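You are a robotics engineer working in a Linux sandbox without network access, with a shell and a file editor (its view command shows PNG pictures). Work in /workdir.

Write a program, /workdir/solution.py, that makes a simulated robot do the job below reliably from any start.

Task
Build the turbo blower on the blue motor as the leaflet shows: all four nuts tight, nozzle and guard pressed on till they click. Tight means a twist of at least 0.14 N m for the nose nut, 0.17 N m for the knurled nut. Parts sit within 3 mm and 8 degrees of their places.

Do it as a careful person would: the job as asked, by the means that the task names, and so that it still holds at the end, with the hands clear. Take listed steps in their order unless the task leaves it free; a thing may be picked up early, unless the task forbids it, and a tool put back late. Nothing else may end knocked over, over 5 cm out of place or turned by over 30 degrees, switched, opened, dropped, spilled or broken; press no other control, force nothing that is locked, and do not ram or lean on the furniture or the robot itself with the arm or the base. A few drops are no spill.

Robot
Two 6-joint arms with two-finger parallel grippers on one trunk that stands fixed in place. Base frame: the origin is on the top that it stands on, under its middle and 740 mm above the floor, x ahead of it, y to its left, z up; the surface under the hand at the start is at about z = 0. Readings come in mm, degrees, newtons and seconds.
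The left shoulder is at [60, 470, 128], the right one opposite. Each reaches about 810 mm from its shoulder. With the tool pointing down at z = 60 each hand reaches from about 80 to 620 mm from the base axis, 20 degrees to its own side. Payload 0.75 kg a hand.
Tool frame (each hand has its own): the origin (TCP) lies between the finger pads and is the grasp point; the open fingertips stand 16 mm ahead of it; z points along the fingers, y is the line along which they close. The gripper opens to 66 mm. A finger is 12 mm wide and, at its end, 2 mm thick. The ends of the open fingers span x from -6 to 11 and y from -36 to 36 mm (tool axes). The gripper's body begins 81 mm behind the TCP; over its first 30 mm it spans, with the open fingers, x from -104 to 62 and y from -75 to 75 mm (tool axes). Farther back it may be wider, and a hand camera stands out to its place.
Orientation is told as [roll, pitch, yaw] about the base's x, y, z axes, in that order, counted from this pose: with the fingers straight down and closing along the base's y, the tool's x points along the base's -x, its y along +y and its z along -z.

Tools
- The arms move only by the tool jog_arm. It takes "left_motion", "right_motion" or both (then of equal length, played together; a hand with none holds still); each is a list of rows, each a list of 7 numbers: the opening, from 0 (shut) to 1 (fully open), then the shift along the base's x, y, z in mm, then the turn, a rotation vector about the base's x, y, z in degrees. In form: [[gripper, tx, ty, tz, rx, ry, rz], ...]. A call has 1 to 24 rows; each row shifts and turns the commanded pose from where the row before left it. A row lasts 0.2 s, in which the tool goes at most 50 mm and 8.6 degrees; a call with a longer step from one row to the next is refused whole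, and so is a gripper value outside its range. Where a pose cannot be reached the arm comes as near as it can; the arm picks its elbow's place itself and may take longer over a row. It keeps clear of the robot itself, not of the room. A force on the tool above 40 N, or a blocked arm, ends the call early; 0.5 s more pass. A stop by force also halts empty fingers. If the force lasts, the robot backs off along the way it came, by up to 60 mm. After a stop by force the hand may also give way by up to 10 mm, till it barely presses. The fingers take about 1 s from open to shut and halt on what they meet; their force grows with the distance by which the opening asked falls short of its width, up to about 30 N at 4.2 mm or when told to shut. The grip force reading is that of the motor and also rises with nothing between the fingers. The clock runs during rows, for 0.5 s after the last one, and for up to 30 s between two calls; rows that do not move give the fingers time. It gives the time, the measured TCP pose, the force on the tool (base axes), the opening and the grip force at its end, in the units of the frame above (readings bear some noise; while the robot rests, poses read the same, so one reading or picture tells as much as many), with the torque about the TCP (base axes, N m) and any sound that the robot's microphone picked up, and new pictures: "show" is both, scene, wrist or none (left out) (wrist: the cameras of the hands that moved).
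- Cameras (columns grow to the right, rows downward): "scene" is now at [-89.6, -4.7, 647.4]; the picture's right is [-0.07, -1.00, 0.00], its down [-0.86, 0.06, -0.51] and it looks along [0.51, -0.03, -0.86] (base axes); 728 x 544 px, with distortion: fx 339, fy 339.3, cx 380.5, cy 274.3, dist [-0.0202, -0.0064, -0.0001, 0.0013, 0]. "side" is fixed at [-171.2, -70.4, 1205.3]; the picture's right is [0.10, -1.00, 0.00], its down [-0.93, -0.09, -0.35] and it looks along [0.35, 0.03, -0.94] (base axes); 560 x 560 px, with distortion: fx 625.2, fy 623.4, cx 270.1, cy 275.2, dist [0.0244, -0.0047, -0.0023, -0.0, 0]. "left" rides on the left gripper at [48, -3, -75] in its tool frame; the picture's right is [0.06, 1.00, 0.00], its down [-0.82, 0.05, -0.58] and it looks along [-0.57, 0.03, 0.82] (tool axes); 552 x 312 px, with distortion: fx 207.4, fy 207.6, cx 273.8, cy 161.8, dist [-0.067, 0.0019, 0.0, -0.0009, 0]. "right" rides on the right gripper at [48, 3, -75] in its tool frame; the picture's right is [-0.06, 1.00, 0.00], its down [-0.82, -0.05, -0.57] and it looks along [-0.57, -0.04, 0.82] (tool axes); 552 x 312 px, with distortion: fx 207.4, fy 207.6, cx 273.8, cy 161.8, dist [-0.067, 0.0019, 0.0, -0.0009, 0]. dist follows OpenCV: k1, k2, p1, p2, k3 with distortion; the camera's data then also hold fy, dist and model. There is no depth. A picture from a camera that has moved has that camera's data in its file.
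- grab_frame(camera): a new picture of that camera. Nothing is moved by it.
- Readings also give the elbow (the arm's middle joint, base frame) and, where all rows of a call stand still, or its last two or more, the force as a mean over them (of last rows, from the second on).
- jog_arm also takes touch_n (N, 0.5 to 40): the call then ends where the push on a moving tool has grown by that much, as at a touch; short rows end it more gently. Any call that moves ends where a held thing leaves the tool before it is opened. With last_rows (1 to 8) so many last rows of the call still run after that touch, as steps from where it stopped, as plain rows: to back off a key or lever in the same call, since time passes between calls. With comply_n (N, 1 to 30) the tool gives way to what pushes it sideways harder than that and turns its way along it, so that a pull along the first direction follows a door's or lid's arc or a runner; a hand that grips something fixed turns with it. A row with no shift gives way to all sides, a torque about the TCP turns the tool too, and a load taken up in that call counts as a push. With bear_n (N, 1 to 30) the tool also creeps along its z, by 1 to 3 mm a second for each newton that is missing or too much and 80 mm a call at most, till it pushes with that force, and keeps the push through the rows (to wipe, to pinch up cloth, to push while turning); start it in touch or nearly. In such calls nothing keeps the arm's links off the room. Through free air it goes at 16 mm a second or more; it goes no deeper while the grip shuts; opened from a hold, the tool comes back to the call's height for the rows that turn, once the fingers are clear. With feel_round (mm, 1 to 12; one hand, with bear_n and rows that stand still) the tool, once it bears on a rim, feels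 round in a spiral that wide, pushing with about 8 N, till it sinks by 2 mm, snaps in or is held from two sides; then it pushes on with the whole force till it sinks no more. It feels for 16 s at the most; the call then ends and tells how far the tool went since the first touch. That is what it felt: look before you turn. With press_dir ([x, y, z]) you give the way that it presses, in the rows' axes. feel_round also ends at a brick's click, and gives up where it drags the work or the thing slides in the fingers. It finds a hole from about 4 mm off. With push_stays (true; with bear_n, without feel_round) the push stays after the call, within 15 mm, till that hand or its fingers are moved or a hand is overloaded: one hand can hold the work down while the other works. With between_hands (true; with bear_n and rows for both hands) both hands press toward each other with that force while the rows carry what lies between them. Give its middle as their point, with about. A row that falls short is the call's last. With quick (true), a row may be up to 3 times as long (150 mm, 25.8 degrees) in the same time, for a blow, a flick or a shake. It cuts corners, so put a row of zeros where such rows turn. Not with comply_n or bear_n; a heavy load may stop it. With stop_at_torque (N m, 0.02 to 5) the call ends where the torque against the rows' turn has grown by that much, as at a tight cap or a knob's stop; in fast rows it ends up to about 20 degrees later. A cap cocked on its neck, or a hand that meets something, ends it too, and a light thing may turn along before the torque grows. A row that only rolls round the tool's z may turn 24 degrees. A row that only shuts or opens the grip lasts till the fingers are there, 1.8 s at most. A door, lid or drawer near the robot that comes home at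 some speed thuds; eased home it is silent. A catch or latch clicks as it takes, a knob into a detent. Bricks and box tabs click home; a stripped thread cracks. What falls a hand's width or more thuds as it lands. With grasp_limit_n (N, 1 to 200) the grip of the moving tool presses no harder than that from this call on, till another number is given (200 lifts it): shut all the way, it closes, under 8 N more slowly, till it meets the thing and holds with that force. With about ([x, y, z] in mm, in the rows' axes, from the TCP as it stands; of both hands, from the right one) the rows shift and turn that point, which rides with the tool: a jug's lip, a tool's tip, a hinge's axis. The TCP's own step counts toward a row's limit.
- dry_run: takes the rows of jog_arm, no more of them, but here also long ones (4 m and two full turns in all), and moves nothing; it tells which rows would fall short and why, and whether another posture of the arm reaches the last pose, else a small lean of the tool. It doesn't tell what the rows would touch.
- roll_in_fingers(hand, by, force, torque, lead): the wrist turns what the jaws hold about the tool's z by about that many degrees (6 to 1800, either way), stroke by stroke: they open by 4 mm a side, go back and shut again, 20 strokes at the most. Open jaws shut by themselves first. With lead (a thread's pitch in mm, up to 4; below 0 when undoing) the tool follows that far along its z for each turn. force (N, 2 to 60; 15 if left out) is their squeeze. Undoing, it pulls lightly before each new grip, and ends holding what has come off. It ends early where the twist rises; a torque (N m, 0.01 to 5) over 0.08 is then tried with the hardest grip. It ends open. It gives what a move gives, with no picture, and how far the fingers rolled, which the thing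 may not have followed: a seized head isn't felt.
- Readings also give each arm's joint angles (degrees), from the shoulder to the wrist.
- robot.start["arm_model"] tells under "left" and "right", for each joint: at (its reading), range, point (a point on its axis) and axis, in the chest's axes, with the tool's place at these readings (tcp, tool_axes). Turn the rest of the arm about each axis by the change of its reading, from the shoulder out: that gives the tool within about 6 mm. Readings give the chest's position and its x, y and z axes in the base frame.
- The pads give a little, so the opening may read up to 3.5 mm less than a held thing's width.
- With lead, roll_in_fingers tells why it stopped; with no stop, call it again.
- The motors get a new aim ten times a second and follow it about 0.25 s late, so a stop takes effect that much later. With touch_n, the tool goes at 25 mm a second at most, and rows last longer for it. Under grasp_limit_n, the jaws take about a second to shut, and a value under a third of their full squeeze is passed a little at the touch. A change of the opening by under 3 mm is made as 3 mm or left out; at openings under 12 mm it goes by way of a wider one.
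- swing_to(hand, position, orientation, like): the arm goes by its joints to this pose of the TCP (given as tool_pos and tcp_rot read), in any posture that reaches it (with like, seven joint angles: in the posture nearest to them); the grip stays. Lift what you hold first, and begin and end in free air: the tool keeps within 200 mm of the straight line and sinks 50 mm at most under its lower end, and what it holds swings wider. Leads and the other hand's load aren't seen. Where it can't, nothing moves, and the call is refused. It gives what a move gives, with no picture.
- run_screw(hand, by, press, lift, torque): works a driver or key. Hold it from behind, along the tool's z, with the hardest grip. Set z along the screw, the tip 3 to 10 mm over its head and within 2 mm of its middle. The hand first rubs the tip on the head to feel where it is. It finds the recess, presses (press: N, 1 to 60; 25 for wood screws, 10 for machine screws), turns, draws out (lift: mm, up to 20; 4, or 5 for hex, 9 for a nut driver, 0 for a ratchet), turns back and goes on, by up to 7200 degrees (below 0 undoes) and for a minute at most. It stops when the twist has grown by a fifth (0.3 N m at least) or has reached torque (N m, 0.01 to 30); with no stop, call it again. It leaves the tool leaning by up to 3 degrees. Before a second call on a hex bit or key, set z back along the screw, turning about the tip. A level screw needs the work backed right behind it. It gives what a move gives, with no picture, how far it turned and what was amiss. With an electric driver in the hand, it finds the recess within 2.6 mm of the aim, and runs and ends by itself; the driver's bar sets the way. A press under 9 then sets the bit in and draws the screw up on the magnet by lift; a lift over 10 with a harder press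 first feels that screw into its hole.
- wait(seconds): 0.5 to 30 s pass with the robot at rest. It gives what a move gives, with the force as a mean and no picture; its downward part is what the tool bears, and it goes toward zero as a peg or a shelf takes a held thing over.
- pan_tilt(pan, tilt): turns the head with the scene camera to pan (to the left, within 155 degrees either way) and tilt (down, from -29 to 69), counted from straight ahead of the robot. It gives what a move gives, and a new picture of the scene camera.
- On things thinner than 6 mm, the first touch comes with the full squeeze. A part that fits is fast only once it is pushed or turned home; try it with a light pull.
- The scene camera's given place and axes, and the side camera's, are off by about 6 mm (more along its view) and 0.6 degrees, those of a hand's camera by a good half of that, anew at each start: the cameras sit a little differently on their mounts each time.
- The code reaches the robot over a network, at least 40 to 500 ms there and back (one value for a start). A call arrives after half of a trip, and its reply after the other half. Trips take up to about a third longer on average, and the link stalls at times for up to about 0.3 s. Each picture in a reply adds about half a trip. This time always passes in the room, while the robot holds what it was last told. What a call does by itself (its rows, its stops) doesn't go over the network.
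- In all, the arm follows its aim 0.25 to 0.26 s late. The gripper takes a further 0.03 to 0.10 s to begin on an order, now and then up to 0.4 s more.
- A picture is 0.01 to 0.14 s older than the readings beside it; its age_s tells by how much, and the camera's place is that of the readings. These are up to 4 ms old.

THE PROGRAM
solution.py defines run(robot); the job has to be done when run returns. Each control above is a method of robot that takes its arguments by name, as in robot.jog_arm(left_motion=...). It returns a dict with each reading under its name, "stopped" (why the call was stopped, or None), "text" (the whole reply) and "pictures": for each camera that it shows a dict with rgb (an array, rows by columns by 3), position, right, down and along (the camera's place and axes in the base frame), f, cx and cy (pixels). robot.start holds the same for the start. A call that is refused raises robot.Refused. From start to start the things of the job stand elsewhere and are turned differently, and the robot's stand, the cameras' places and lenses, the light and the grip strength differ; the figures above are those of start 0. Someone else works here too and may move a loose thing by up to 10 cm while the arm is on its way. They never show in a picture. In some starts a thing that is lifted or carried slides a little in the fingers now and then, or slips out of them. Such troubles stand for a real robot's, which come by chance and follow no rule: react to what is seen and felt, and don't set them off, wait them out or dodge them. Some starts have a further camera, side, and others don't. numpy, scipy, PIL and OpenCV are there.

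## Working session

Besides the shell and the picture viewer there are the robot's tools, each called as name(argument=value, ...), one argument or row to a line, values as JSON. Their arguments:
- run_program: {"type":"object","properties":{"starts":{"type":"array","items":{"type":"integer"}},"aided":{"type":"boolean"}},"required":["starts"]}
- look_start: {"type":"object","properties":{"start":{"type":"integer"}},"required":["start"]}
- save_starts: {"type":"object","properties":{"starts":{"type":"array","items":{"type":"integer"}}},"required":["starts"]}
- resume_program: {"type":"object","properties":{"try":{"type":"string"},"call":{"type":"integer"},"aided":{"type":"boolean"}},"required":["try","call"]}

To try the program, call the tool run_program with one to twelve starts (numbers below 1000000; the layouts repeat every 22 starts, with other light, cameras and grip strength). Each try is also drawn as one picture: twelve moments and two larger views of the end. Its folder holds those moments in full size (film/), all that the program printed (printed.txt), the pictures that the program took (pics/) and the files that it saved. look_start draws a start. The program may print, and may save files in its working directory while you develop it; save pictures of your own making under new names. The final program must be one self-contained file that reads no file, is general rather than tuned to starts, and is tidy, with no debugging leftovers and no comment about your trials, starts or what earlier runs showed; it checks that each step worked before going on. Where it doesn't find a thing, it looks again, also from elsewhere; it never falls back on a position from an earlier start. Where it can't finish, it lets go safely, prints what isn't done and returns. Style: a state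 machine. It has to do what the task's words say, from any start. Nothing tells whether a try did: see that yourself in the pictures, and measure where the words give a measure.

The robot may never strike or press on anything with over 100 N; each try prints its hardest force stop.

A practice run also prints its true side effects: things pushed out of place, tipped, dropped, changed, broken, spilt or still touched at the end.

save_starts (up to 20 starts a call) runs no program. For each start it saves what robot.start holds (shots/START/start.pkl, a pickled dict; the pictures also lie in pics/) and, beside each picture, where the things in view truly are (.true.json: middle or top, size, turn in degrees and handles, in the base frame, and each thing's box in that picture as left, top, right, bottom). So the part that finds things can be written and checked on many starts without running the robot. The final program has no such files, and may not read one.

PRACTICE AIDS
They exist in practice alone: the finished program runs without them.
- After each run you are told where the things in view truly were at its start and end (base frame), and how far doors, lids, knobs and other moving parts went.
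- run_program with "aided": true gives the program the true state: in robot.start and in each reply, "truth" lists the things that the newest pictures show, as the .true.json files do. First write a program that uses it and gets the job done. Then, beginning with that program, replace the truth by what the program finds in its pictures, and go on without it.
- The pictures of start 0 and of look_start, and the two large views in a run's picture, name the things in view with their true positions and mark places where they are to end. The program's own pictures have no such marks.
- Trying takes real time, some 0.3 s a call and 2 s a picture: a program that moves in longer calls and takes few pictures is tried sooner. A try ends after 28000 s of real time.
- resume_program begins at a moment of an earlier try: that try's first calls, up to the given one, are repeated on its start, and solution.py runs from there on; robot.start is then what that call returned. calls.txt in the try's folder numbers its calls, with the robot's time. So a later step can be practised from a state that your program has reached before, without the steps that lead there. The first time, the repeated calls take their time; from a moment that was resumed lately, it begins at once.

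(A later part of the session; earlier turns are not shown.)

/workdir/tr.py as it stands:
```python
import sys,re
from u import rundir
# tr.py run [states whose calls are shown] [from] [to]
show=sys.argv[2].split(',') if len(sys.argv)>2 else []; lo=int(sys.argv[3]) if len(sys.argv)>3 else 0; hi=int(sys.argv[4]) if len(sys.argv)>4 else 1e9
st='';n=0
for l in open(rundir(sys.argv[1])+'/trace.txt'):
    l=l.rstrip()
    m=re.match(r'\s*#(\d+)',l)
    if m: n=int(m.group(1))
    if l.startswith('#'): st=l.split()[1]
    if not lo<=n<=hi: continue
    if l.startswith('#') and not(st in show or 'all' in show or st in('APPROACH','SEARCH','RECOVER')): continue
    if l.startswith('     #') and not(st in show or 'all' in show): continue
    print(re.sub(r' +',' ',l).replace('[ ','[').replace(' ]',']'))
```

run_program(
  starts=[21,22,23,25,26,27,29,31,32,33,34,40],
  aided=true,
)

```text
start 21: the program ran to its end; ended at 1721 s after 714 calls; force stops 0; side effects: none; picture: runs/044_start21/film.png
truly, at the start (base frame, mm): foil bearing middle [452.0, 94.0, 11.0], turned -2.0 degrees; thrust collar middle [186.0, 496.0, 8.0], turned 88.0 degrees; small impeller middle [140.0, 93.0, 23.0], turned 162.0 degrees; spacer sleeve middle [476.0, 237.0, 8.0], turned 124.0 degrees; diffuser vane middle [424.0, 273.0, 12.0], turned 59.0 degrees; diffuser vane middle [505.0, 40.0, 12.0], turned -80.0 degrees; diffuser vane middle [463.0, 506.0, 12.0], turned 79.0 degrees; diffuser vane middle [284.0, 406.0, 12.0], turned 28.0 degrees; diffuser vane middle [226.0, 250.0, 12.0], turned -81.0 degrees; diffuser vane middle [438.0, 169.0, 12.0], turned 170.0 degrees; diffuser vane middle [298.0, 326.0, 12.0], turned -35.0 degrees; scroll casing middle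 [386.0, -147.0, 35.0], turned -96.0 degrees; nose nut middle [266.0, 216.0, 10.0], turned 53.0 degrees; knurled nut middle [189.0, -16.0, 9.0], turned 62.0 degrees; knurled nut middle [358.0, -337.0, 9.0], turned 31.0 degrees; knurled nut middle [451.0, -285.0, 9.0], turned 86.0 degrees
truly, at the end (base frame, mm): foil bearing middle [320.0, 50.0, 59.0], turned -4.0 degrees; thrust collar middle [320.0, 50.0, 78.0], turned 116.0 degrees; small impeller middle [320.0, 50.0, 108.0], turned 68.0 degrees; spacer sleeve middle [320.0, 51.0, 138.0], turned 1.0 degrees; diffuser vane middle [269.0, 62.0, 88.0], turned -133.0 degrees; diffuser vane middle [297.0, 97.0, 88.0], turned 176.0 degrees; diffuser vane middle [361.0, 17.0, 88.0], turned 21.0 degrees; diffuser vane middle [370.0, 62.0, 88.0], turned 73.0 degrees; diffuser vane middle [280.0, 18.0, 88.0], turned -81.0 degrees; diffuser vane middle [320.0, -2.0, 88.0], turned -30.0 degrees; scroll casing middle [316.0, 40.0, 119.0], turned -90.0 degrees; nose nut middle [320.0, 50.0, 158.0], turned 81.0 degrees; knurled nut middle [259.0, 102.0, 131.0], turned -152.0 degrees; knurled nut middle [341.0, -27.0, 131.0], turned 114.0 degrees; knurled nut middle [385.0, 96.0, 131.0], turned -91.0 degrees; inlet nozzle middle [320.0, 49.0, 163.0], turned 53.0 degrees
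end DONE left 0 built 18 calls 714 [] 0

start 22: the program ran to its end; ended at 2066 s after 807 calls; force stops 2, the hardest at 40 N; side effects: none; picture: runs/044_start22/film.png
truly, at the start (base frame, mm): foil bearing middle [425.0, 78.0, 11.0], turned -8.0 degrees; thrust collar middle [321.0, 387.0, 8.0], turned 58.0 degrees; small impeller middle [230.0, 233.0, 23.0], turned 158.0 degrees; spacer sleeve middle [196.0, -67.0, 8.0], turned -18.0 degrees; diffuser vane middle [303.0, 62.0, 12.0], turned 120.0 degrees; diffuser vane middle [298.0, 180.0, 12.0], turned 89.0 degrees; diffuser vane middle [221.0, 117.0, 12.0], turned 32.0 degrees; diffuser vane middle [358.0, 457.0, 12.0], turned 52.0 degrees; diffuser vane middle [317.0, 266.0, 12.0], turned 115.0 degrees; diffuser vane middle [288.0, 119.0, 12.0], turned 63.0 degrees; diffuser vane middle [429.0, 279.0, 12.0], turned -137.0 degrees; scroll casing middle [380.0, -275.0, 35.0], turned 177.0 degrees; nose nut middle [131.0, 197.0, 10.0], turned -84.0 degrees; knurled nut middle [223.0, -298.0, 9.0], turned -41.0 degrees; knurled nut middle [262.0, -202.0, 9.0], turned -178.0 degrees; knurled nut middle [108.0, -344.0, 9.0], turned 106.0 degrees
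truly, at the end (base frame, mm): foil bearing middle [320.0, -50.0, 59.0], turned 22.0 degrees; small impeller middle [320.0, -50.0, 108.0], turned -114.0 degrees; spacer sleeve middle [320.0, -50.0, 138.0], turned 69.0 degrees; diffuser vane middle [371.0, -39.0, 88.0], turned 73.0 degrees; diffuser vane middle [269.0, -38.0, 88.0], turned -133.0 degrees; diffuser vane middle [279.0, -83.0, 88.0], turned -81.0 degrees; diffuser vane middle [361.0, -82.0, 88.0], turned 22.0 degrees; diffuser vane middle [297.0, -3.0, 88.0], turned 176.0 degrees; diffuser vane middle [343.0, -3.0, 88.0], turned 124.0 degrees; scroll casing middle [315.0, -59.0, 119.0], turned -90.0 degrees; nose nut middle [320.0, -50.0, 158.0], turned -92.0 degrees; knurled nut middle [259.0, 2.0, 131.0], turned -91.0 degrees; knurled nut middle [341.0, -127.0, 131.0], turned 116.0 degrees; knurled nut middle [386.0, -4.0, 131.0], turned -128.0 degrees; inlet nozzle middle [319.0, -50.0, 163.0], turned 64.0 degrees; inlet guard middle [319.0, -50.0, 185.0], turned 109.0 degrees
end DONE left 0 built 18 calls 807 ['#144 the left arm does not come to its aim', '#190 the vane does not go into its slot', '#373 the vane does not go into its slot'] 3

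start 23: the program ran to its end; ended at 715 s after 300 calls; force stops 0; side effects: none; picture: runs/044_start23/film.png
truly, at the start (base frame, mm): foil bearing middle [300.0, 197.0, 11.0], turned -122.0 degrees; thrust collar middle [467.0, 377.0, 8.0], turned -102.0 degrees; small impeller middle [276.0, 372.0, 23.0], turned -131.0 degrees; spacer sleeve middle [264.0, 52.0, 8.0], turned 65.0 degrees; diffuser vane middle [181.0, 24.0, 12.0], turned 171.0 degrees; diffuser vane middle [428.0, 5.0, 3.0], turned 80.0 degrees; diffuser vane middle [235.0, 219.0, 12.0], turned 87.0 degrees; diffuser vane middle [130.0, 176.0, 12.0], turned 89.0 degrees; diffuser vane middle [480.0, 136.0, 12.0], turned 124.0 degrees; diffuser vane middle [424.0, 74.0, 12.0], turned -97.0 degrees; diffuser vane middle [490.0, 46.0, 12.0], turned 9.0 degrees; scroll casing middle [363.0, -255.0, 35.0], turned -129.0 degrees; nose nut middle [124.0, -84.0, 10.0], turned -153.0 degrees; knurled nut middle [198.0, -56.0, 9.0], turned 124.0 degrees; knurled nut middle [73.0, -107.0, 9.0], turned 33.0 degrees; knurled nut middle [106.0, -215.0, 9.0], turned 101.0 degrees
truly, at the end (base frame, mm): foil bearing middle [320.0, -50.0, 59.0], turned 120.0 degrees; thrust collar middle [320.0, -49.0, 78.0], turned 145.0 degrees; small impeller middle [276.0, 372.0, 23.0], turned -131.0 degrees; spacer sleeve middle [264.0, 52.0, 8.0], turned 65.0 degrees; diffuser vane middle [371.0, -38.0, 88.0], turned 73.0 degrees; diffuser vane middle [449.0, -31.0, 3.0], turned -105.0 degrees; diffuser vane middle [270.0, -38.0, 88.0], turned -133.0 degrees; diffuser vane middle [320.0, -102.0, 88.0], turned -30.0 degrees; diffuser vane middle [343.0, -3.0, 88.0], turned 124.0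 degrees; diffuser vane middle [297.0, -3.0, 88.0], turned 176.0 degrees; diffuser vane middle [279.0, -83.0, 88.0], turned -81.0 degrees; scroll casing middle [363.0, -255.0, 35.0], turned -129.0 degrees; nose nut middle [124.0, -84.0, 10.0], turned -153.0 degrees; knurled nut middle [198.0, -56.0, 9.0], turned 124.0 degrees; knurled nut middle [73.0, -107.0, 9.0], turned 33.0 degrees; knurled nut middle [106.0, -215.0, 9.0], turned 101.0 degrees
Traceback (most recent call last):
  File "solution.py", line 2443, in _s
    if b.hold is not None and b.arm is arm and b.choice is not None and b.state.name not in('GRASP',): extra='rel %s'%untwist(inv(b.choice.part)@arm.tool@b.hold)
                                                                                                                              ~~~^^^^^^^^^^^^^^^
  File "solution.py", line 59, in inv
    return pose(frame[:3, :3].T, -frame[:3, 3] @ frame[:3, :3])
                ~~~~~^^^^^^^^
TypeError: 'NoneType' object is not subscriptable
end FINISH left 0 built 8 calls 300 ['#88 the thrust collar does not go in', '#276 the fingers have not closed on the diffu', '#286 there is no place for the diffuser vane', '#289 there is no place for the diffuser vane', '#291 there is no place for the diffuser vane'] 9

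start 25: the program ran to its end; ended at 1828 s after 750 calls; force stops 0; side effects: none; picture: runs/044_start25/film.png
truly, at the start (base frame, mm): foil bearing middle [188.0, 126.0, 11.0], turned 126.0 degrees; thrust collar middle [169.0, 212.0, 8.0], turned 92.0 degrees; small impeller middle [360.0, 534.0, 23.0], turned 176.0 degrees; spacer sleeve middle [170.0, 327.0, 8.0], turned 165.0 degrees; diffuser vane middle [208.0, 285.0, 12.0], turned 66.0 degrees; diffuser vane middle [310.0, 276.0, 12.0], turned 116.0 degrees; diffuser vane middle [347.0, 229.0, 12.0], turned -140.0 degrees; diffuser vane middle [393.0, 170.0, 12.0], turned -2.0 degrees; diffuser vane middle [446.0, 341.0, 12.0], turned 87.0 degrees; diffuser vane middle [298.0, 443.0, 12.0], turned 29.0 degrees; diffuser vane middle [318.0, 160.0, 12.0], turned 55.0 degrees; scroll casing middle [446.0, -204.0, 35.0], turned -172.0 degrees; nose nut middle [146.0, 3.0, 10.0], turned -176.0 degrees; knurled nut middle [300.0, -153.0, 9.0], turned -33.0 degrees; knurled nut middle [64.0, -148.0, 9.0], turned 1.0 degrees; knurled nut middle [180.0, -179.0, 9.0], turned 163.0 degrees
truly, at the end (base frame, mm): foil bearing middle [320.0, 50.0, 59.0], turned 127.0 degrees; thrust collar middle [320.0, 50.0, 78.0], turned 92.0 degrees; small impeller middle [320.0, 50.0, 108.0], turned -125.0 degrees; spacer sleeve middle [320.0, 50.0, 138.0], turned 87.0 degrees; diffuser vane middle [269.0, 62.0, 88.0], turned -133.0 degrees; diffuser vane middle [371.0, 61.0, 88.0], turned 73.0 degrees; diffuser vane middle [360.0, 17.0, 88.0], turned 22.0 degrees; diffuser vane middle [342.0, 97.0, 88.0], turned 123.0 degrees; diffuser vane middle [297.0, 97.0, 88.0], turned 176.0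 degrees; diffuser vane middle [279.0, 18.0, 88.0], turned -81.0 degrees; diffuser vane middle [320.0, -2.0, 88.0], turned -31.0 degrees; scroll casing middle [317.0, 42.0, 119.0], turned -90.0 degrees; nose nut middle [320.0, 50.0, 158.0], turned -7.0 degrees; knurled nut middle [386.0, 96.0, 131.0], turned -175.0 degrees; knurled nut middle [341.0, -27.0, 131.0], turned -125.0 degrees; knurled nut middle [259.0, 101.0, 131.0], turned 111.0 degrees
end DONE left 0 built 18 calls 750 [] 0

start 26: the program ran to its end; ended at 1819 s after 724 calls; force stops 2, the hardest at 41 N; side effects: none; picture: runs/044_start26/film.png
truly, at the start (base frame, mm): foil bearing middle [84.0, 69.0, 11.0], turned -32.0 degrees; thrust collar middle [319.0, 236.0, 8.0], turned 124.0 degrees; small impeller middle [265.0, 326.0, 23.0], turned -25.0 degrees; spacer sleeve middle [451.0, 230.0, 8.0], turned -16.0 degrees; diffuser vane middle [297.0, 117.0, 12.0], turned 75.0 degrees; diffuser vane middle [491.0, 319.0, 12.0], turned 113.0 degrees; diffuser vane middle [173.0, 36.0, 12.0], turned 155.0 degrees; diffuser vane middle [260.0, 413.0, 12.0], turned 148.0 degrees; diffuser vane middle [264.0, 201.0, 12.0], turned 70.0 degrees; diffuser vane middle [456.0, 138.0, 12.0], turned -124.0 degrees; diffuser vane middle [444.0, -16.0, 12.0], turned -165.0 degrees; scroll casing middle [464.0, -203.0, 35.0], turned -122.0 degrees; nose nut middle [213.0, 92.0, 10.0], turned 52.0 degrees; knurled nut middle [225.0, -140.0, 9.0], turned 145.0 degrees; knurled nut middle [399.0, -378.0, 9.0], turned -33.0 degrees; knurled nut middle [332.0, -389.0, 9.0], turned 159.0 degrees
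truly, at the end (base frame, mm): foil bearing middle [320.0, 0.0, 59.0], turned 116.0 degrees; thrust collar middle [320.0, 0.0, 78.0], turned 64.0 degrees; small impeller middle [320.0, 0.0, 108.0], turned -86.0 degrees; spacer sleeve middle [320.0, 0.0, 138.0], turned -79.0 degrees; diffuser vane middle [361.0, -32.0, 88.0], turned 22.0 degrees; diffuser vane middle [343.0, 47.0, 88.0], turned 123.0 degrees; diffuser vane middle [279.0, -33.0, 88.0], turned -81.0 degrees; diffuser vane middle [269.0, 11.0, 88.0], turned -133.0 degrees; diffuser vane middle [298.0, 47.0, 88.0], turned 176.0 degrees; diffuser vane middle [320.0, -52.0, 88.0], turned -30.0 degrees; scroll casing middle [316.0, -9.0, 119.0], turned -90.0 degrees; nose nut middle [320.0, 0.0, 158.0], turned -65.0 degrees; knurled nut middle [259.0, 52.0, 131.0], turned -132.0 degrees; knurled nut middle [341.0, -77.0, 131.0], turned 66.0 degrees; knurled nut middle [386.0, 46.0, 131.0], turned 170.0 degrees; inlet nozzle middle [321.0, 0.0, 163.0], turned 13.0 degrees
end DONE left 0 built 18 calls 724 ['#407 stopped in row 8 (right hand): the held ', '#419 stopped in row 6 (right hand): the held '] 2

start 27: the program ran to its end; ended at 1779 s after 761 calls; force stops 1, the hardest at 40 N; side effects: none; picture: runs/044_start27/film.png
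truly, at the start (base frame, mm): foil bearing middle [219.0, 409.0, 11.0], turned 39.0 degrees; thrust collar middle [121.0, 98.0, 8.0], turned 174.0 degrees; small impeller middle [208.0, 188.0, 23.0], turned 108.0 degrees; spacer sleeve middle [445.0, 306.0, 8.0], turned 74.0 degrees; diffuser vane middle [226.0, 106.0, 12.0], turned -55.0 degrees; diffuser vane middle [282.0, 470.0, 12.0], turned 79.0 degrees; diffuser vane middle [386.0, 430.0, 3.0], turned -124.0 degrees; diffuser vane middle [434.0, 139.0, 12.0], turned 76.0 degrees; diffuser vane middle [446.0, 185.0, 12.0], turned -86.0 degrees; diffuser vane middle [420.0, -6.0, 12.0], turned 89.0 degrees; diffuser vane middle [430.0, -75.0, 12.0], turned -170.0 degrees; scroll casing middle [427.0, -431.0, 35.0], turned -86.0 degrees; nose nut middle [188.0, -415.0, 10.0], turned 59.0 degrees; knurled nut middle [222.0, 54.0, 9.0], turned 152.0 degrees; knurled nut middle [162.0, -240.0, 9.0], turned 98.0 degrees; knurled nut middle [467.0, -16.0, 9.0], turned 15.0 degrees
truly, at the end (base frame, mm): foil bearing middle [320.0, 0.0, 59.0], turned 130.0 degrees; small impeller middle [320.0, 0.0, 108.0], turned 45.0 degrees; spacer sleeve middle [320.0, 0.0, 138.0], turned 9.0 degrees; diffuser vane middle [279.0, -33.0, 88.0], turned -81.0 degrees; diffuser vane middle [297.0, 47.0, 88.0], turned 176.0 degrees; diffuser vane middle [342.0, 47.0, 88.0], turned 124.0 degrees; diffuser vane middle [371.0, 12.0, 88.0], turned 74.0 degrees; diffuser vane middle [269.0, 11.0, 88.0], turned -133.0 degrees; diffuser vane middle [361.0, -32.0, 88.0], turned 22.0 degrees; diffuser vane middle [320.0, -52.0, 88.0], turned -30.0 degrees; scroll casing middle [316.0, -8.0, 119.0], turned -90.0 degrees; nose nut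 middle [320.0, 0.0, 158.0], turned -45.0 degrees; knurled nut middle [386.0, 46.0, 131.0], turned 111.0 degrees; knurled nut middle [341.0, -77.0, 131.0], turned -148.0 degrees; knurled nut middle [259.0, 52.0, 131.0], turned 65.0 degrees; inlet nozzle middle [320.0, 1.0, 163.0], turned 42.0 degrees
end DONE left 0 built 18 calls 761 [] 0

start 29: the program ran to its end; ended at 1752 s after 741 calls; force stops 1, the hardest at 40 N; side effects: none; picture: runs/044_start29/film.png
truly, at the start (base frame, mm): foil bearing middle [261.0, 557.0, 11.0], turned -8.0 degrees; thrust collar middle [20.0, 152.0, 8.0], turned -140.0 degrees; small impeller middle [264.0, 276.0, 23.0], turned -68.0 degrees; spacer sleeve middle [519.0, 107.0, 8.0], turned 37.0 degrees; diffuser vane middle [483.0, 131.0, 12.0], turned -109.0 degrees; diffuser vane middle [372.0, 198.0, 12.0], turned -26.0 degrees; diffuser vane middle [213.0, 389.0, 12.0], turned -131.0 degrees; diffuser vane middle [111.0, 158.0, 12.0], turned 166.0 degrees; diffuser vane middle [201.0, 185.0, 12.0], turned 162.0 degrees; diffuser vane middle [453.0, 305.0, 12.0], turned -131.0 degrees; diffuser vane middle [330.0, -68.0, 12.0], turned 12.0 degrees; scroll casing middle [467.0, -124.0, 35.0], turned -163.0 degrees; nose nut middle [461.0, 66.0, 10.0], turned -45.0 degrees; knurled nut middle [46.0, -79.0, 9.0], turned 115.0 degrees; knurled nut middle [218.0, 133.0, 9.0], turned 111.0 degrees; knurled nut middle [175.0, 78.0, 9.0], turned -134.0 degrees
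truly, at the end (base frame, mm): foil bearing middle [320.0, 100.0, 59.0], turned -13.0 degrees; thrust collar middle [320.0, 100.0, 78.0], turned -53.0 degrees; small impeller middle [320.0, 100.0, 108.0], turned -8.0 degrees; spacer sleeve middle [320.0, 100.0, 138.0], turned 17.0 degrees; diffuser vane middle [361.0, 67.0, 88.0], turned 22.0 degrees; diffuser vane middle [320.0, 48.0, 88.0], turned -31.0 degrees; diffuser vane middle [280.0, 68.0, 88.0], turned -81.0 degrees; diffuser vane middle [298.0, 146.0, 88.0], turned 176.0 degrees; diffuser vane middle [371.0, 112.0, 88.0], turned 73.0 degrees; diffuser vane middle [270.0, 111.0, 88.0], turned -133.0 degrees; scroll casing middle [317.0, 92.0, 119.0], turned -90.0 degrees; nose nut middle [320.0, 100.0, 158.0], turned -125.0 degrees; knurled nut middle [259.0, 151.0, 131.0], turned 138.0 degrees; knurled nut middle [341.0, 23.0, 131.0], turned -20.0 degrees; knurled nut middle [386.0, 146.0, 131.0], turned -88.0 degrees; inlet nozzle middle [321.0, 101.0, 163.0], turned -9.0 degrees
end DONE left 0 built 18 calls 741 ['#302 stopped in row 8 (left hand): the held t'] 1

start 31: the program ran to its end; ended at 1805 s after 792 calls; force stops 1, the hardest at 40 N; side effects: none; picture: runs/044_start31/film.png
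truly, at the start (base frame, mm): foil bearing middle [213.0, 319.0, 11.0], turned 113.0 degrees; thrust collar middle [113.0, 261.0, 8.0], turned 132.0 degrees; small impeller middle [281.0, 455.0, 23.0], turned -149.0 degrees; spacer sleeve middle [37.0, 272.0, 8.0], turned -107.0 degrees; diffuser vane middle [296.0, 244.0, 12.0], turned -175.0 degrees; diffuser vane middle [471.0, 121.0, 12.0], turned -73.0 degrees; diffuser vane middle [289.0, 287.0, 12.0], turned 128.0 degrees; diffuser vane middle [420.0, 501.0, 12.0], turned -143.0 degrees; diffuser vane middle [278.0, 179.0, 12.0], turned -80.0 degrees; diffuser vane middle [466.0, 294.0, 12.0], turned 158.0 degrees; diffuser vane middle [418.0, 18.0, 12.0], turned 122.0 degrees; scroll casing middle [528.0, -199.0, 35.0], turned 151.0 degrees; nose nut middle [214.0, 115.0, 10.0], turned 157.0 degrees; knurled nut middle [380.0, -225.0, 9.0], turned 178.0 degrees; knurled nut middle [274.0, -330.0, 9.0], turned -141.0 degrees; knurled nut middle [219.0, -6.0, 9.0], turned -87.0 degrees
truly, at the end (base frame, mm): foil bearing middle [320.0, 50.0, 59.0], turned 112.0 degrees; thrust collar middle [320.0, 50.0, 78.0], turned -108.0 degrees; small impeller middle [320.0, 50.0, 108.0], turned 104.0 degrees; spacer sleeve middle [320.0, 50.0, 138.0], turned 39.0 degrees; diffuser vane middle [280.0, 17.0, 88.0], turned -82.0 degrees; diffuser vane middle [320.0, -2.0, 88.0], turned -30.0 degrees; diffuser vane middle [297.0, 97.0, 88.0], turned 176.0 degrees; diffuser vane middle [371.0, 62.0, 88.0], turned 73.0 degrees; diffuser vane middle [361.0, 18.0, 88.0], turned 21.0 degrees; diffuser vane middle [343.0, 97.0, 88.0], turned 125.0 degrees; diffuser vane middle [269.0, 62.0, 88.0], turned -134.0 degrees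; scroll casing middle [316.0, 42.0, 119.0], turned -90.0 degrees; nose nut middle [320.0, 50.0, 158.0], turned -165.0 degrees; knurled nut middle [341.0, -27.0, 131.0], turned 148.0 degrees; knurled nut middle [259.0, 101.0, 131.0], turned 149.0 degrees; knurled nut middle [386.0, 96.0, 131.0], turned 146.0 degrees
end DONE left 0 built 18 calls 792 ['#264 stopped in row 7 (right hand): the force', '#747 the guard is not to be found'] 2

start 32: the program ran to its end; ended at 1666 s after 749 calls; force stops 0; side effects: none; picture: runs/044_start32/film.png
truly, at the start (base frame, mm): foil bearing middle [239.0, -199.0, 11.0], turned -22.0 degrees; thrust collar middle [243.0, 82.0, 8.0], turned -71.0 degrees; small impeller middle [116.0, 287.0, 23.0], turned 38.0 degrees; spacer sleeve middle [135.0, -121.0, 8.0], turned -172.0 degrees; diffuser vane middle [277.0, 149.0, 12.0], turned 122.0 degrees; diffuser vane middle [181.0, 44.0, 12.0], turned -164.0 degrees; diffuser vane middle [431.0, -85.0, 12.0], turned -80.0 degrees; diffuser vane middle [464.0, 145.0, 12.0], turned -100.0 degrees; diffuser vane middle [311.0, -3.0, 12.0], turned 0.0 degrees; diffuser vane middle [197.0, -53.0, 12.0], turned -101.0 degrees; diffuser vane middle [518.0, -124.0, 12.0], turned -46.0 degrees; scroll casing middle [556.0, -290.0, 35.0], turned 55.0 degrees; nose nut middle [308.0, -235.0, 10.0], turned 144.0 degrees; knurled nut middle [326.0, -440.0, 9.0], turned 27.0 degrees; knurled nut middle [179.0, -195.0, 9.0], turned -22.0 degrees; knurled nut middle [413.0, -500.0, 9.0], turned 57.0 degrees
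truly, at the end (base frame, mm): foil bearing middle [320.0, -100.0, 59.0], turned -21.0 degrees; thrust collar middle [320.0, -100.0, 78.0], turned 167.0 degrees; small impeller middle [320.0, -100.0, 108.0], turned -54.0 degrees; spacer sleeve middle [320.0, -100.0, 138.0], turned -53.0 degrees; diffuser vane middle [343.0, -53.0, 88.0], turned 124.0 degrees; diffuser vane middle [297.0, -53.0, 88.0], turned 176.0 degrees; diffuser vane middle [270.0, -88.0, 88.0], turned -133.0 degrees; diffuser vane middle [371.0, -88.0, 88.0], turned 73.0 degrees; diffuser vane middle [320.0, -152.0, 88.0], turned -30.0 degrees; diffuser vane middle [360.0, -132.0, 88.0], turned 21.0 degrees; diffuser vane middle [280.0, -132.0, 88.0], turned -81.0 degrees; scroll casing middle [317.0, -109.0, 119.0], turned -90.0 degrees; nose nut middle [320.0, -100.0, 158.0], turned 100.0 degrees; knurled nut middle [259.0, -49.0, 131.0], turned -27.0 degrees; knurled nut middle [386.0, -54.0, 131.0], turned 89.0 degrees; knurled nut middle [341.0, -177.0, 131.0], turned 170.0 degrees
end DONE left 0 built 18 calls 749 [] 0

start 33: the program ran to its end; ended at 207 s after 67 calls; force stops 1, the hardest at 40 N; side effects: tb bearing is still touched; picture: runs/044_start33/film.png
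truly, at the start (base frame, mm): foil bearing middle [250.0, 452.0, 11.0], turned 117.0 degrees; thrust collar middle [98.0, 285.0, 8.0], turned 51.0 degrees; small impeller middle [253.0, 317.0, 23.0], turned -93.0 degrees; spacer sleeve middle [139.0, 19.0, 8.0], turned 136.0 degrees; diffuser vane middle [427.0, 436.0, 12.0], turned -136.0 degrees; diffuser vane middle [278.0, 199.0, 12.0], turned -138.0 degrees; diffuser vane middle [481.0, 490.0, 12.0], turned -94.0 degrees; diffuser vane middle [531.0, 422.0, 12.0], turned -148.0 degrees; diffuser vane middle [146.0, 281.0, 12.0], turned -87.0 degrees; diffuser vane middle [462.0, 67.0, 12.0], turned -14.0 degrees; diffuser vane middle [392.0, 157.0, 12.0], turned -38.0 degrees; scroll casing middle [284.0, -225.0, 35.0], turned -104.0 degrees; nose nut middle [205.0, -370.0, 10.0], turned 51.0 degrees; knurled nut middle [110.0, -260.0, 9.0], turned -23.0 degrees; knurled nut middle [195.0, -78.0, 9.0], turned -133.0 degrees; knurled nut middle [395.0, -91.0, 9.0], turned -109.0 degrees
truly, at the end (base frame, mm): foil bearing middle [320.0, 50.0, 68.0], turned 134.0 degrees; thrust collar middle [98.0, 285.0, 8.0], turned 51.0 degrees; small impeller middle [253.0, 317.0, 23.0], turned -93.0 degrees; spacer sleeve middle [139.0, 19.0, 8.0], turned 136.0 degrees; diffuser vane middle [427.0, 436.0, 12.0], turned -136.0 degrees; diffuser vane middle [278.0, 199.0, 12.0], turned -138.0 degrees; diffuser vane middle [481.0, 490.0, 12.0], turned -94.0 degrees; diffuser vane middle [531.0, 422.0, 12.0], turned -148.0 degrees; diffuser vane middle [146.0, 281.0, 12.0], turned -87.0 degrees; diffuser vane middle [462.0, 67.0, 12.0], turned -14.0 degrees; diffuser vane middle [392.0, 157.0, 12.0], turned -38.0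 degrees; scroll casing middle [284.0, -225.0, 35.0], turned -104.0 degrees; nose nut middle [205.0, -370.0, 10.0], turned 51.0 degrees; knurled nut middle [110.0, -260.0, 9.0], turned -23.0 degrees; knurled nut middle [195.0, -78.0, 9.0], turned -133.0 degrees; knurled nut middle [395.0, -91.0, 9.0], turned -109.0 degrees
Traceback (most recent call last):
  File "solution.py", line 2440, in _s
    try: return _send(arm,rows,look,**o)
                ~~~~~^^^^^^^^^^^^^^^^^^^
  File "solution.py", line 727, in send
    raise Halted(reason)
<run_path>.Halted: stopped in row 4 (left hand): the force on the tool passed its limit at 40 N (the readings are from after the stop); the commanded pose is now the measured one

During handling of the above exception, another exception occurred:

Traceback (most recent call last):
  File "solution.py", line 2443, in _s
    if b.hold is not None and b.arm is arm and b.choice is not None and b.state.name not in('GRASP',): extra='rel %s'%untwist(inv(b.choice.part)@arm.tool@b.hold)
                                                                                                                              ~~~^^^^^^^^^^^^^^^
  File "solution.py", line 59, in inv
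    return pose(frame[:3, :3].T, -frame[:3, 3] @ frame[:3, :3])
                ~~~~~^^^^^^^^
TypeError: 'NoneType' object is not subscriptable
end FINISH left 0 built 0 calls 67 ['#52 the foil bearing does not go in', '#54 there is no place for the foil bearing', '#56 there is no place for the foil bearing', '#58 there is no place for the foil bearing', '#60 there is no place for the foil bearing'] 8

start 34: the program ran to its end; ended at 3588 s after 1466 calls; force stops 1, the hardest at 40 N; side effects: none; picture: runs/044_start34/film.png
truly, at the start (base frame, mm): foil bearing middle [248.0, 153.0, 11.0], turned -88.0 degrees; thrust collar middle [445.0, 67.0, 8.0], turned 86.0 degrees; small impeller middle [279.0, 339.0, 23.0], turned 178.0 degrees; spacer sleeve middle [346.0, -141.0, 8.0], turned -12.0 degrees; diffuser vane middle [417.0, 123.0, 12.0], turned -147.0 degrees; diffuser vane middle [208.0, 202.0, 12.0], turned -10.0 degrees; diffuser vane middle [184.0, 64.0, 12.0], turned -165.0 degrees; diffuser vane middle [175.0, 156.0, 12.0], turned -164.0 degrees; diffuser vane middle [58.0, 257.0, 12.0], turned -130.0 degrees; diffuser vane middle [424.0, 448.0, 12.0], turned -169.0 degrees; diffuser vane middle [314.0, 149.0, 12.0], turned -11.0 degrees; scroll casing middle [504.0, -164.0, 35.0], turned 148.0 degrees; nose nut middle [169.0, -252.0, 10.0], turned 74.0 degrees; knurled nut middle [257.0, -346.0, 9.0], turned -23.0 degrees; knurled nut middle [186.0, -105.0, 9.0], turned 30.0 degrees; knurled nut middle [34.0, -330.0, 9.0], turned 86.0 degrees
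truly, at the end (base frame, mm): foil bearing middle [320.0, 0.0, 59.0], turned -149.0 degrees; small impeller middle [320.0, 0.0, 108.0], turned 115.0 degrees; spacer sleeve middle [320.0, 0.0, 138.0], turned -31.0 degrees; diffuser vane middle [297.0, 47.0, 88.0], turned 176.0 degrees; diffuser vane middle [279.0, -33.0, 88.0], turned -81.0 degrees; diffuser vane middle [361.0, -33.0, 88.0], turned 22.0 degrees; diffuser vane middle [371.0, 12.0, 88.0], turned 74.0 degrees; diffuser vane middle [320.0, -52.0, 88.0], turned -30.0 degrees; diffuser vane middle [269.0, 11.0, 88.0], turned -133.0 degrees; scroll casing middle [316.0, -8.0, 119.0], turned -90.0 degrees; nose nut middle [320.0, 0.0, 158.0], turned 50.0 degrees; knurled nut middle [259.0, 52.0, 131.0], turned 97.0 degrees; knurled nut middle [341.0, -77.0, 131.0], turned 25.0 degrees; knurled nut middle [34.0, -330.0, 9.0], turned 86.0 degrees; inlet nozzle middle [379.0, -440.0, 18.0], turned 11.0 degrees; inlet guard middle [330.0, -230.0, 12.0], turned 139.0 degrees
end DONE left 0 built 15 calls 1466 ['#377 the fingers have not closed on the nose ', '#571 stopped in row 7 (right hand): the held ', '#615 stopped in row 1 (right hand): the force', '#794 the knurled nut does not get tight', '#948 the knurled nut does not get tight'] 9

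start 40: the program ran to its end; ended at 1616 s after 755 calls; force stops 0; side effects: none; picture: runs/044_start40/film.png
truly, at the start (base frame, mm): foil bearing middle [449.0, 351.0, 11.0], turned -141.0 degrees; thrust collar middle [216.0, 280.0, 8.0], turned -5.0 degrees; small impeller middle [330.0, 562.0, 23.0], turned 160.0 degrees; spacer sleeve middle [240.0, -68.0, 8.0], turned -81.0 degrees; diffuser vane middle [407.0, 162.0, 12.0], turned -33.0 degrees; diffuser vane middle [161.0, 389.0, 12.0], turned 114.0 degrees; diffuser vane middle [349.0, 160.0, 12.0], turned -78.0 degrees; diffuser vane middle [485.0, -20.0, 12.0], turned -155.0 degrees; diffuser vane middle [197.0, 165.0, 12.0], turned 24.0 degrees; diffuser vane middle [276.0, 277.0, 12.0], turned -99.0 degrees; diffuser vane middle [491.0, -68.0, 12.0], turned 127.0 degrees; scroll casing middle [359.0, -226.0, 35.0], turned -10.0 degrees; nose nut middle [215.0, 79.0, 10.0], turned -157.0 degrees; knurled nut middle [122.0, -213.0, 9.0], turned -144.0 degrees; knurled nut middle [166.0, -348.0, 9.0], turned -50.0 degrees; knurled nut middle [396.0, -349.0, 9.0], turned 111.0 degrees
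truly, at the end (base frame, mm): foil bearing middle [320.0, 50.0, 59.0], turned -142.0 degrees; thrust collar middle [320.0, 50.0, 78.0], turned -67.0 degrees; small impeller middle [320.0, 50.0, 108.0], turned 22.0 degrees; spacer sleeve middle [320.0, 50.0, 138.0], turned 5.0 degrees; diffuser vane middle [270.0, 61.0, 88.0], turned -133.0 degrees; diffuser vane middle [361.0, 18.0, 88.0], turned 21.0 degrees; diffuser vane middle [280.0, 18.0, 88.0], turned -81.0 degrees; diffuser vane middle [371.0, 62.0, 88.0], turned 73.0 degrees; diffuser vane middle [297.0, 97.0, 88.0], turned 176.0 degrees; diffuser vane middle [343.0, 97.0, 88.0], turned 124.0 degrees; scroll casing middle [317.0, 42.0, 119.0], turned -90.0 degrees; nose nut middle [320.0, 50.0, 158.0], turned 104.0 degrees; knurled nut middle [386.0, 96.0, 131.0], turned 17.0 degrees; knurled nut middle [259.0, 101.0, 131.0], turned -178.0 degrees; knurled nut middle [341.0, -27.0, 131.0], turned -164.0 degrees; inlet nozzle middle [321.0, 51.0, 163.0], turned -131.0 degrees
end DONE left 0 built 18 calls 755 ['#703 the nozzle does not go in'] 1
```

```bash
cd /workdir; python tr.py 44_33 all 36 58 | cut -c1-210
```

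```text
#36 APPROACH foil bearing left 18 cpu 25
 #37 l rows 13 w 38.1 gf 0 F [1. 1. 7.] at [263. 447. 85.]
 examine foil bearing share 0.64 n 76 seen 1.00 [-0.9 -0.7 -0.1 -0. -0.1 0.] at [248.6 449.9 10.9] TRUE c[250. 452. 11.] z[0. 22.] yaw 117 tilt 0
#37 GRASP foil bearing left 18 cpu 26
 #38 l rows 6 w 38.1 gf 0 F [2. -1. 8.] rel [0.1 -1.1 -14.3 -0. 0.2 -0.4]
 sharpen foil bearing share 0.69 n 84 seen 1.00 [0.4 0.1 -0.1 0.1 -0.1 -0.] at [249. 449.9 10.8] TRUE c[250. 452. 11.] z[0. 22.] yaw 117 tilt 0
 #39 l rows 4 w 38.1 gf 0 F [2. -2. 8.] rel [0.2 -0.7 0.7 -0. 0.1 -0.1]
 #40 l rows 3 w 25.2 gf 13 F [-0. 0. 6.] rel [0.5 -0.3 1.2 -0. 0.3 -0.1]
 #41 l rows 2 w 25.2 gf 12 F [-1. -1. -12.] rel [0.6 0.5 -4.4 0.1 0.2 0.1]
 #42 l rows 8 w 25.2 gf 13 F [-2. -0. -11.] rel [1.2 -0.4 -54.8 0.3 -0.2 0.1]
 in_hand foil bearing share 0.68 n 82 seen 1.00 [0.2 -0.2 -0.3 0.6 -1.2 0.4] near 0.68 far 0.72 [0.3 -0.1 -0.2 0.9 -2.1 0.5] at [253.3 449.3 66.4] TRUE c[254. 451. 67.] z[56. 78.] yaw 117 tilt 1
#42 CARRY foil bearing left 18 cpu 26
 #43 l rows 18 w 25.2 gf 13 F [-15. 22. -11.] rel [1.2 1.5 117.3 0.2 0.2 -0.2]
 in_hand foil bearing share 0.67 n 80 seen 1.00 [0. 0. 0.2 0.1 -0.1 0.1] near 0.67 far 0.68 [-0. 0. 0.5 0.1 -0.4 0.] at [319.1 49.3 176.4] TRUE c[321. 52. 178.] z[167. 189.] yaw 116 tilt 2
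#43 INSERT foil bearing left 18 cpu 26
 #44 l rows 3 w 25.2 gf 12 F [16. -24. 7.] rel [1.2 0.2 110.5 0.3 0.1 0.1]
 #45 l rows 2 w 25.2 gf 13 F [17. -24. 7.] rel [-0.7 0.8 109.3 0.3 0.2 0.1]
 #46 l rows 2 w 25.2 gf 12 F [-4. 7. -10.] rel [-1. -1. 115.6 -0.2 0.1 -0.1]
 #47 l rows 2 w 25.2 gf 12 F [14. -23. 8.] rel [-0.3 -0.1 110.1 -0.1 0.1 -0.1]
 #48 l rows 9 w 25.2 gf 13 F [10. -14. 2.] rel [0.7 0.1 94.6 0.1 0.2 0.1]
 in_hand foil bearing share 0.68 n 82 seen 1.00 [-0. -0.1 0. -0.3 -0.1 -0.2] near 0.68 far 0.71 [-0.1 -0.2 0.2 -0.4 -0.1 -0.2] at [318.7 47.7 153.5] TRUE c[321. 50. 155.] z[144. 166.] yaw 116 tilt 2
 #49 l rows 10 w 25.2 gf 13 F [2. -4. 5.] rel [0.9 1.6 42.3 -0.2 -0.1 0.]
 #50 l rows 2 w 25.2 gf 13 F [3. -4. 5.] rel [-0.5 -0.4 39.8 -0.2 -0.2 -0.1]
 #51 l rows 10 w 25.2 gf 13 F [7. -8. 15.] rel [0.2 -0.1 5.3 -0.3 -0.2 -0.2]
 in_hand foil bearing share 0.53 n 54 seen 0.89 [4. 2.2 15.2 2.9 -12.6 2.8] near 0.31 far 0.53 [4. 2.2 15.2 2.9 -12.6 2.8] at [319.7 49.6 79.] TRUE c[320. 50. 71.] z[59. 82.] yaw 117 tilt 2
 #52 l rows 3 w 25.2 gf 13 F [20. -27. 8.] rel [9.4 2.4 20.1 -0.7 -14.6 5.] {'bear_n': 4, 'feel_round': 3, 'press_dir': [0, 0, -1]} [4.8, 1.1, -0.2]
 in_hand foil bearing share 0.52 n 50 seen 0.83 [-5.9 -0.2 4.2 0.5 4.2 -0.7] near 0.14 far 0.52 [-5.9 -0.2 4.2 0.5 4.2 -0.7] at [318.5 49.6 81.6] TRUE c[320. 50. 70.] z[59. 82.] yaw 120 tilt 3
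!! the foil bearing does not go in
#52 RECOVER foil bearing left 18 cpu 26
 #54 l rows 3 w 25.2 gf 12 F [4. -6. 0.] rel [2.7 1.7 22.7 -0.2 -10.4 4.5]
#54 CARRY foil bearing left 18 cpu 26
!! there is no place for the foil bearing
#54 RECOVER foil bearing left 18 cpu 27
 #56 l rows 3 w 25.2 gf 13 F [3. -5. -1.] rel [2.7 1.7 22.7 -0.2 -10.4 4.5]
#56 CARRY foil bearing left 18 cpu 27
!! there is no place for the foil bearing
#56 RECOVER foil bearing left 18 cpu 27
 #58 l rows 3 w 25.2 gf 13 F [3. -4. 0.] rel [2.7 1.7 22.7 -0.2 -10.5 4.5]
#58 CARRY foil bearing left 18 cpu 27
!! there is no place for the foil bearing
#58 RECOVER foil bearing left 18 cpu 27
```

```bash
cd /workdir && python tr.py 44_23 all 268 290 | cut -c1-230
```

```text
 #268 l rows 9 w 0.0 gf 25 F [18. -17. -3.] at [449. 23. 62.]
#268 APPROACH diffuser vane left 10 cpu 57
 #269 l rows 21 w 66.0 gf 0 F [11. 1. 7.] at [290. 471. 290.]
 #270 r rows 22 w 42.0 gf 0 F [-17. -19. -2.] at [458. -49. 74.]
 examine diffuser vane share 0.84 n 71 seen 1.00 [-0.1 -1.1 0.7 0.1 0.6 -0.] at [458.7 -12.8 2.] TRUE c[457. -15. 3.] z[-3. 10.] yaw 74 tilt 90
#270 APPROACH diffuser vane left 10 cpu 58
 #271 r rows 7 w 42.0 gf 0 F [-18. -21. -3.] at [461. -22. 73.]
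 examine diffuser vane share 0.86 n 69 seen 1.00 [0.4 -0.8 0.2 -0. -1. -0.] at [459. -12.6 1.2] TRUE c[457. -15. 3.] z[-3. 10.] yaw 74 tilt 90
#271 GRASP diffuser vane left 10 cpu 59
 #272 r rows 6 w 42.0 gf 0 F [5. 4. 6.] rel [-4.3 -0.2 -18.2 0. 0.3 0.3]
 sharpen diffuser vane share 0.86 n 69 seen 1.00 [-0.4 0.4 0.1 0.1 -0.6 0.] at [458.7 -13.1 0.8] TRUE c[457. -15. 3.] z[-3. 10.] yaw 74 tilt 90
 #273 r rows 2 w 42.0 gf 0 F [-15. -17. -2.] rel [1.8 -4.1 -9.3 1.5 1.1 0.3]
 #274 r rows 2 w 42.0 gf 0 F [-11. -11. -5.] rel [0.8 -0.6 -15.2 1. 0.4 0.2]
 #275 r rows 7 w 42.0 gf 0 F [-8. -8. 2.] rel [-0.9 1.8 -3.3 -0.1 -0.1 -0.1]
 #276 r rows 3 w 0.0 gf 26 F [13. 15. 10.] rel [0. 4.3 -5. -0.5 -0.1 -0.5]
!! the fingers have not closed on the diffuser vane
#276 RECOVER diffuser vane left 10 cpu 59
 #278 r rows 3 w 20.0 gf 0 F [2. 2. 1.] at [459. -10. 24.]
 #279 r rows 8 w 20.0 gf 0 F [-0. -1. -8.] at [458. -15. 62.]
#279 NEXT diffuser vane left 10 cpu 59
#280 APPROACH diffuser vane left 10 cpu 60
 #281 r rows 5 w 42.0 gf 0 F [22. 24. 1.] at [458. -20. 73.]
 examine diffuser vane share 0.95 n 76 seen 1.00 [0.1 -0.5 -0.5 0.1 0.5 -0.] at [457.3 -19.5 0.6] TRUE c[455. -22. 3.] z[-3. 10.] yaw 75 tilt 90
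#281 GRASP diffuser vane left 10 cpu 61
 #282 r rows 6 w 42.0 gf 0 F [22. 26. 0.] rel [1.2 -1. -14.9 0.2 0. 0.3]
 sharpen diffuser vane share 0.81 n 65 seen 1.00 [0.2 0.4 0.5 0. -0.2 0.] at [456.9 -19.2 0.2] TRUE c[455. -22. 3.] z[-3. 10.] yaw 75 tilt 90
 #283 r rows 7 w 42.4 gf 1 F [14. 15. 14.] rel [-0.4 -0.2 0.9 -0. -0.1 -0.1]
 #284 r rows 3 w 28.8 gf 32 F [12. 12. 13.] rel [-1. -1. 1.4 -0. -0.2 0.1]
 #285 r rows 2 w 28.8 gf 32 F [-3. -4. -6.] rel [-0.2 0.7 -2.2 -0.1 -0.2 -0.1]
 #286 r rows 8 w 28.8 gf 33 F [0. 0. -8.] rel [0.3 -1.2 -48. 0.3 0.1 -0.2]
 in_hand diffuser vane share 0.74 n 59 seen 1.00 [0.2 0.2 -0.7 -0. 0.8 -0.2] near 0.74 far 0.89 [0.2 0.3 -1.1 -5.1 0.7 -0.3] at [455.2 -24.4 49.2] TRUE c[452. -27. 53.] z[46. 59.] yaw 75 tilt 90
#286 CARRY diffuser vane left 10 cpu 61
!! there is no place for the diffuser vane
#286 RECOVER diffuser vane left 10 cpu 61
 #288 r rows 3 w 28.8 gf 33 F [2. -0. -4.] rel [-0.9 -51.1 0.6 0.2 0.5 0.]
 #289 r rows 8 w 28.8 gf 33 F [-15. -15. -6.] rel [-2. -82. 1.7 0.6 0.5 0.5]
#289 CARRY diffuser vane left 10 cpu 61
!! there is no place for the diffuser vane
#289 RECOVER diffuser vane left 10 cpu 61
```

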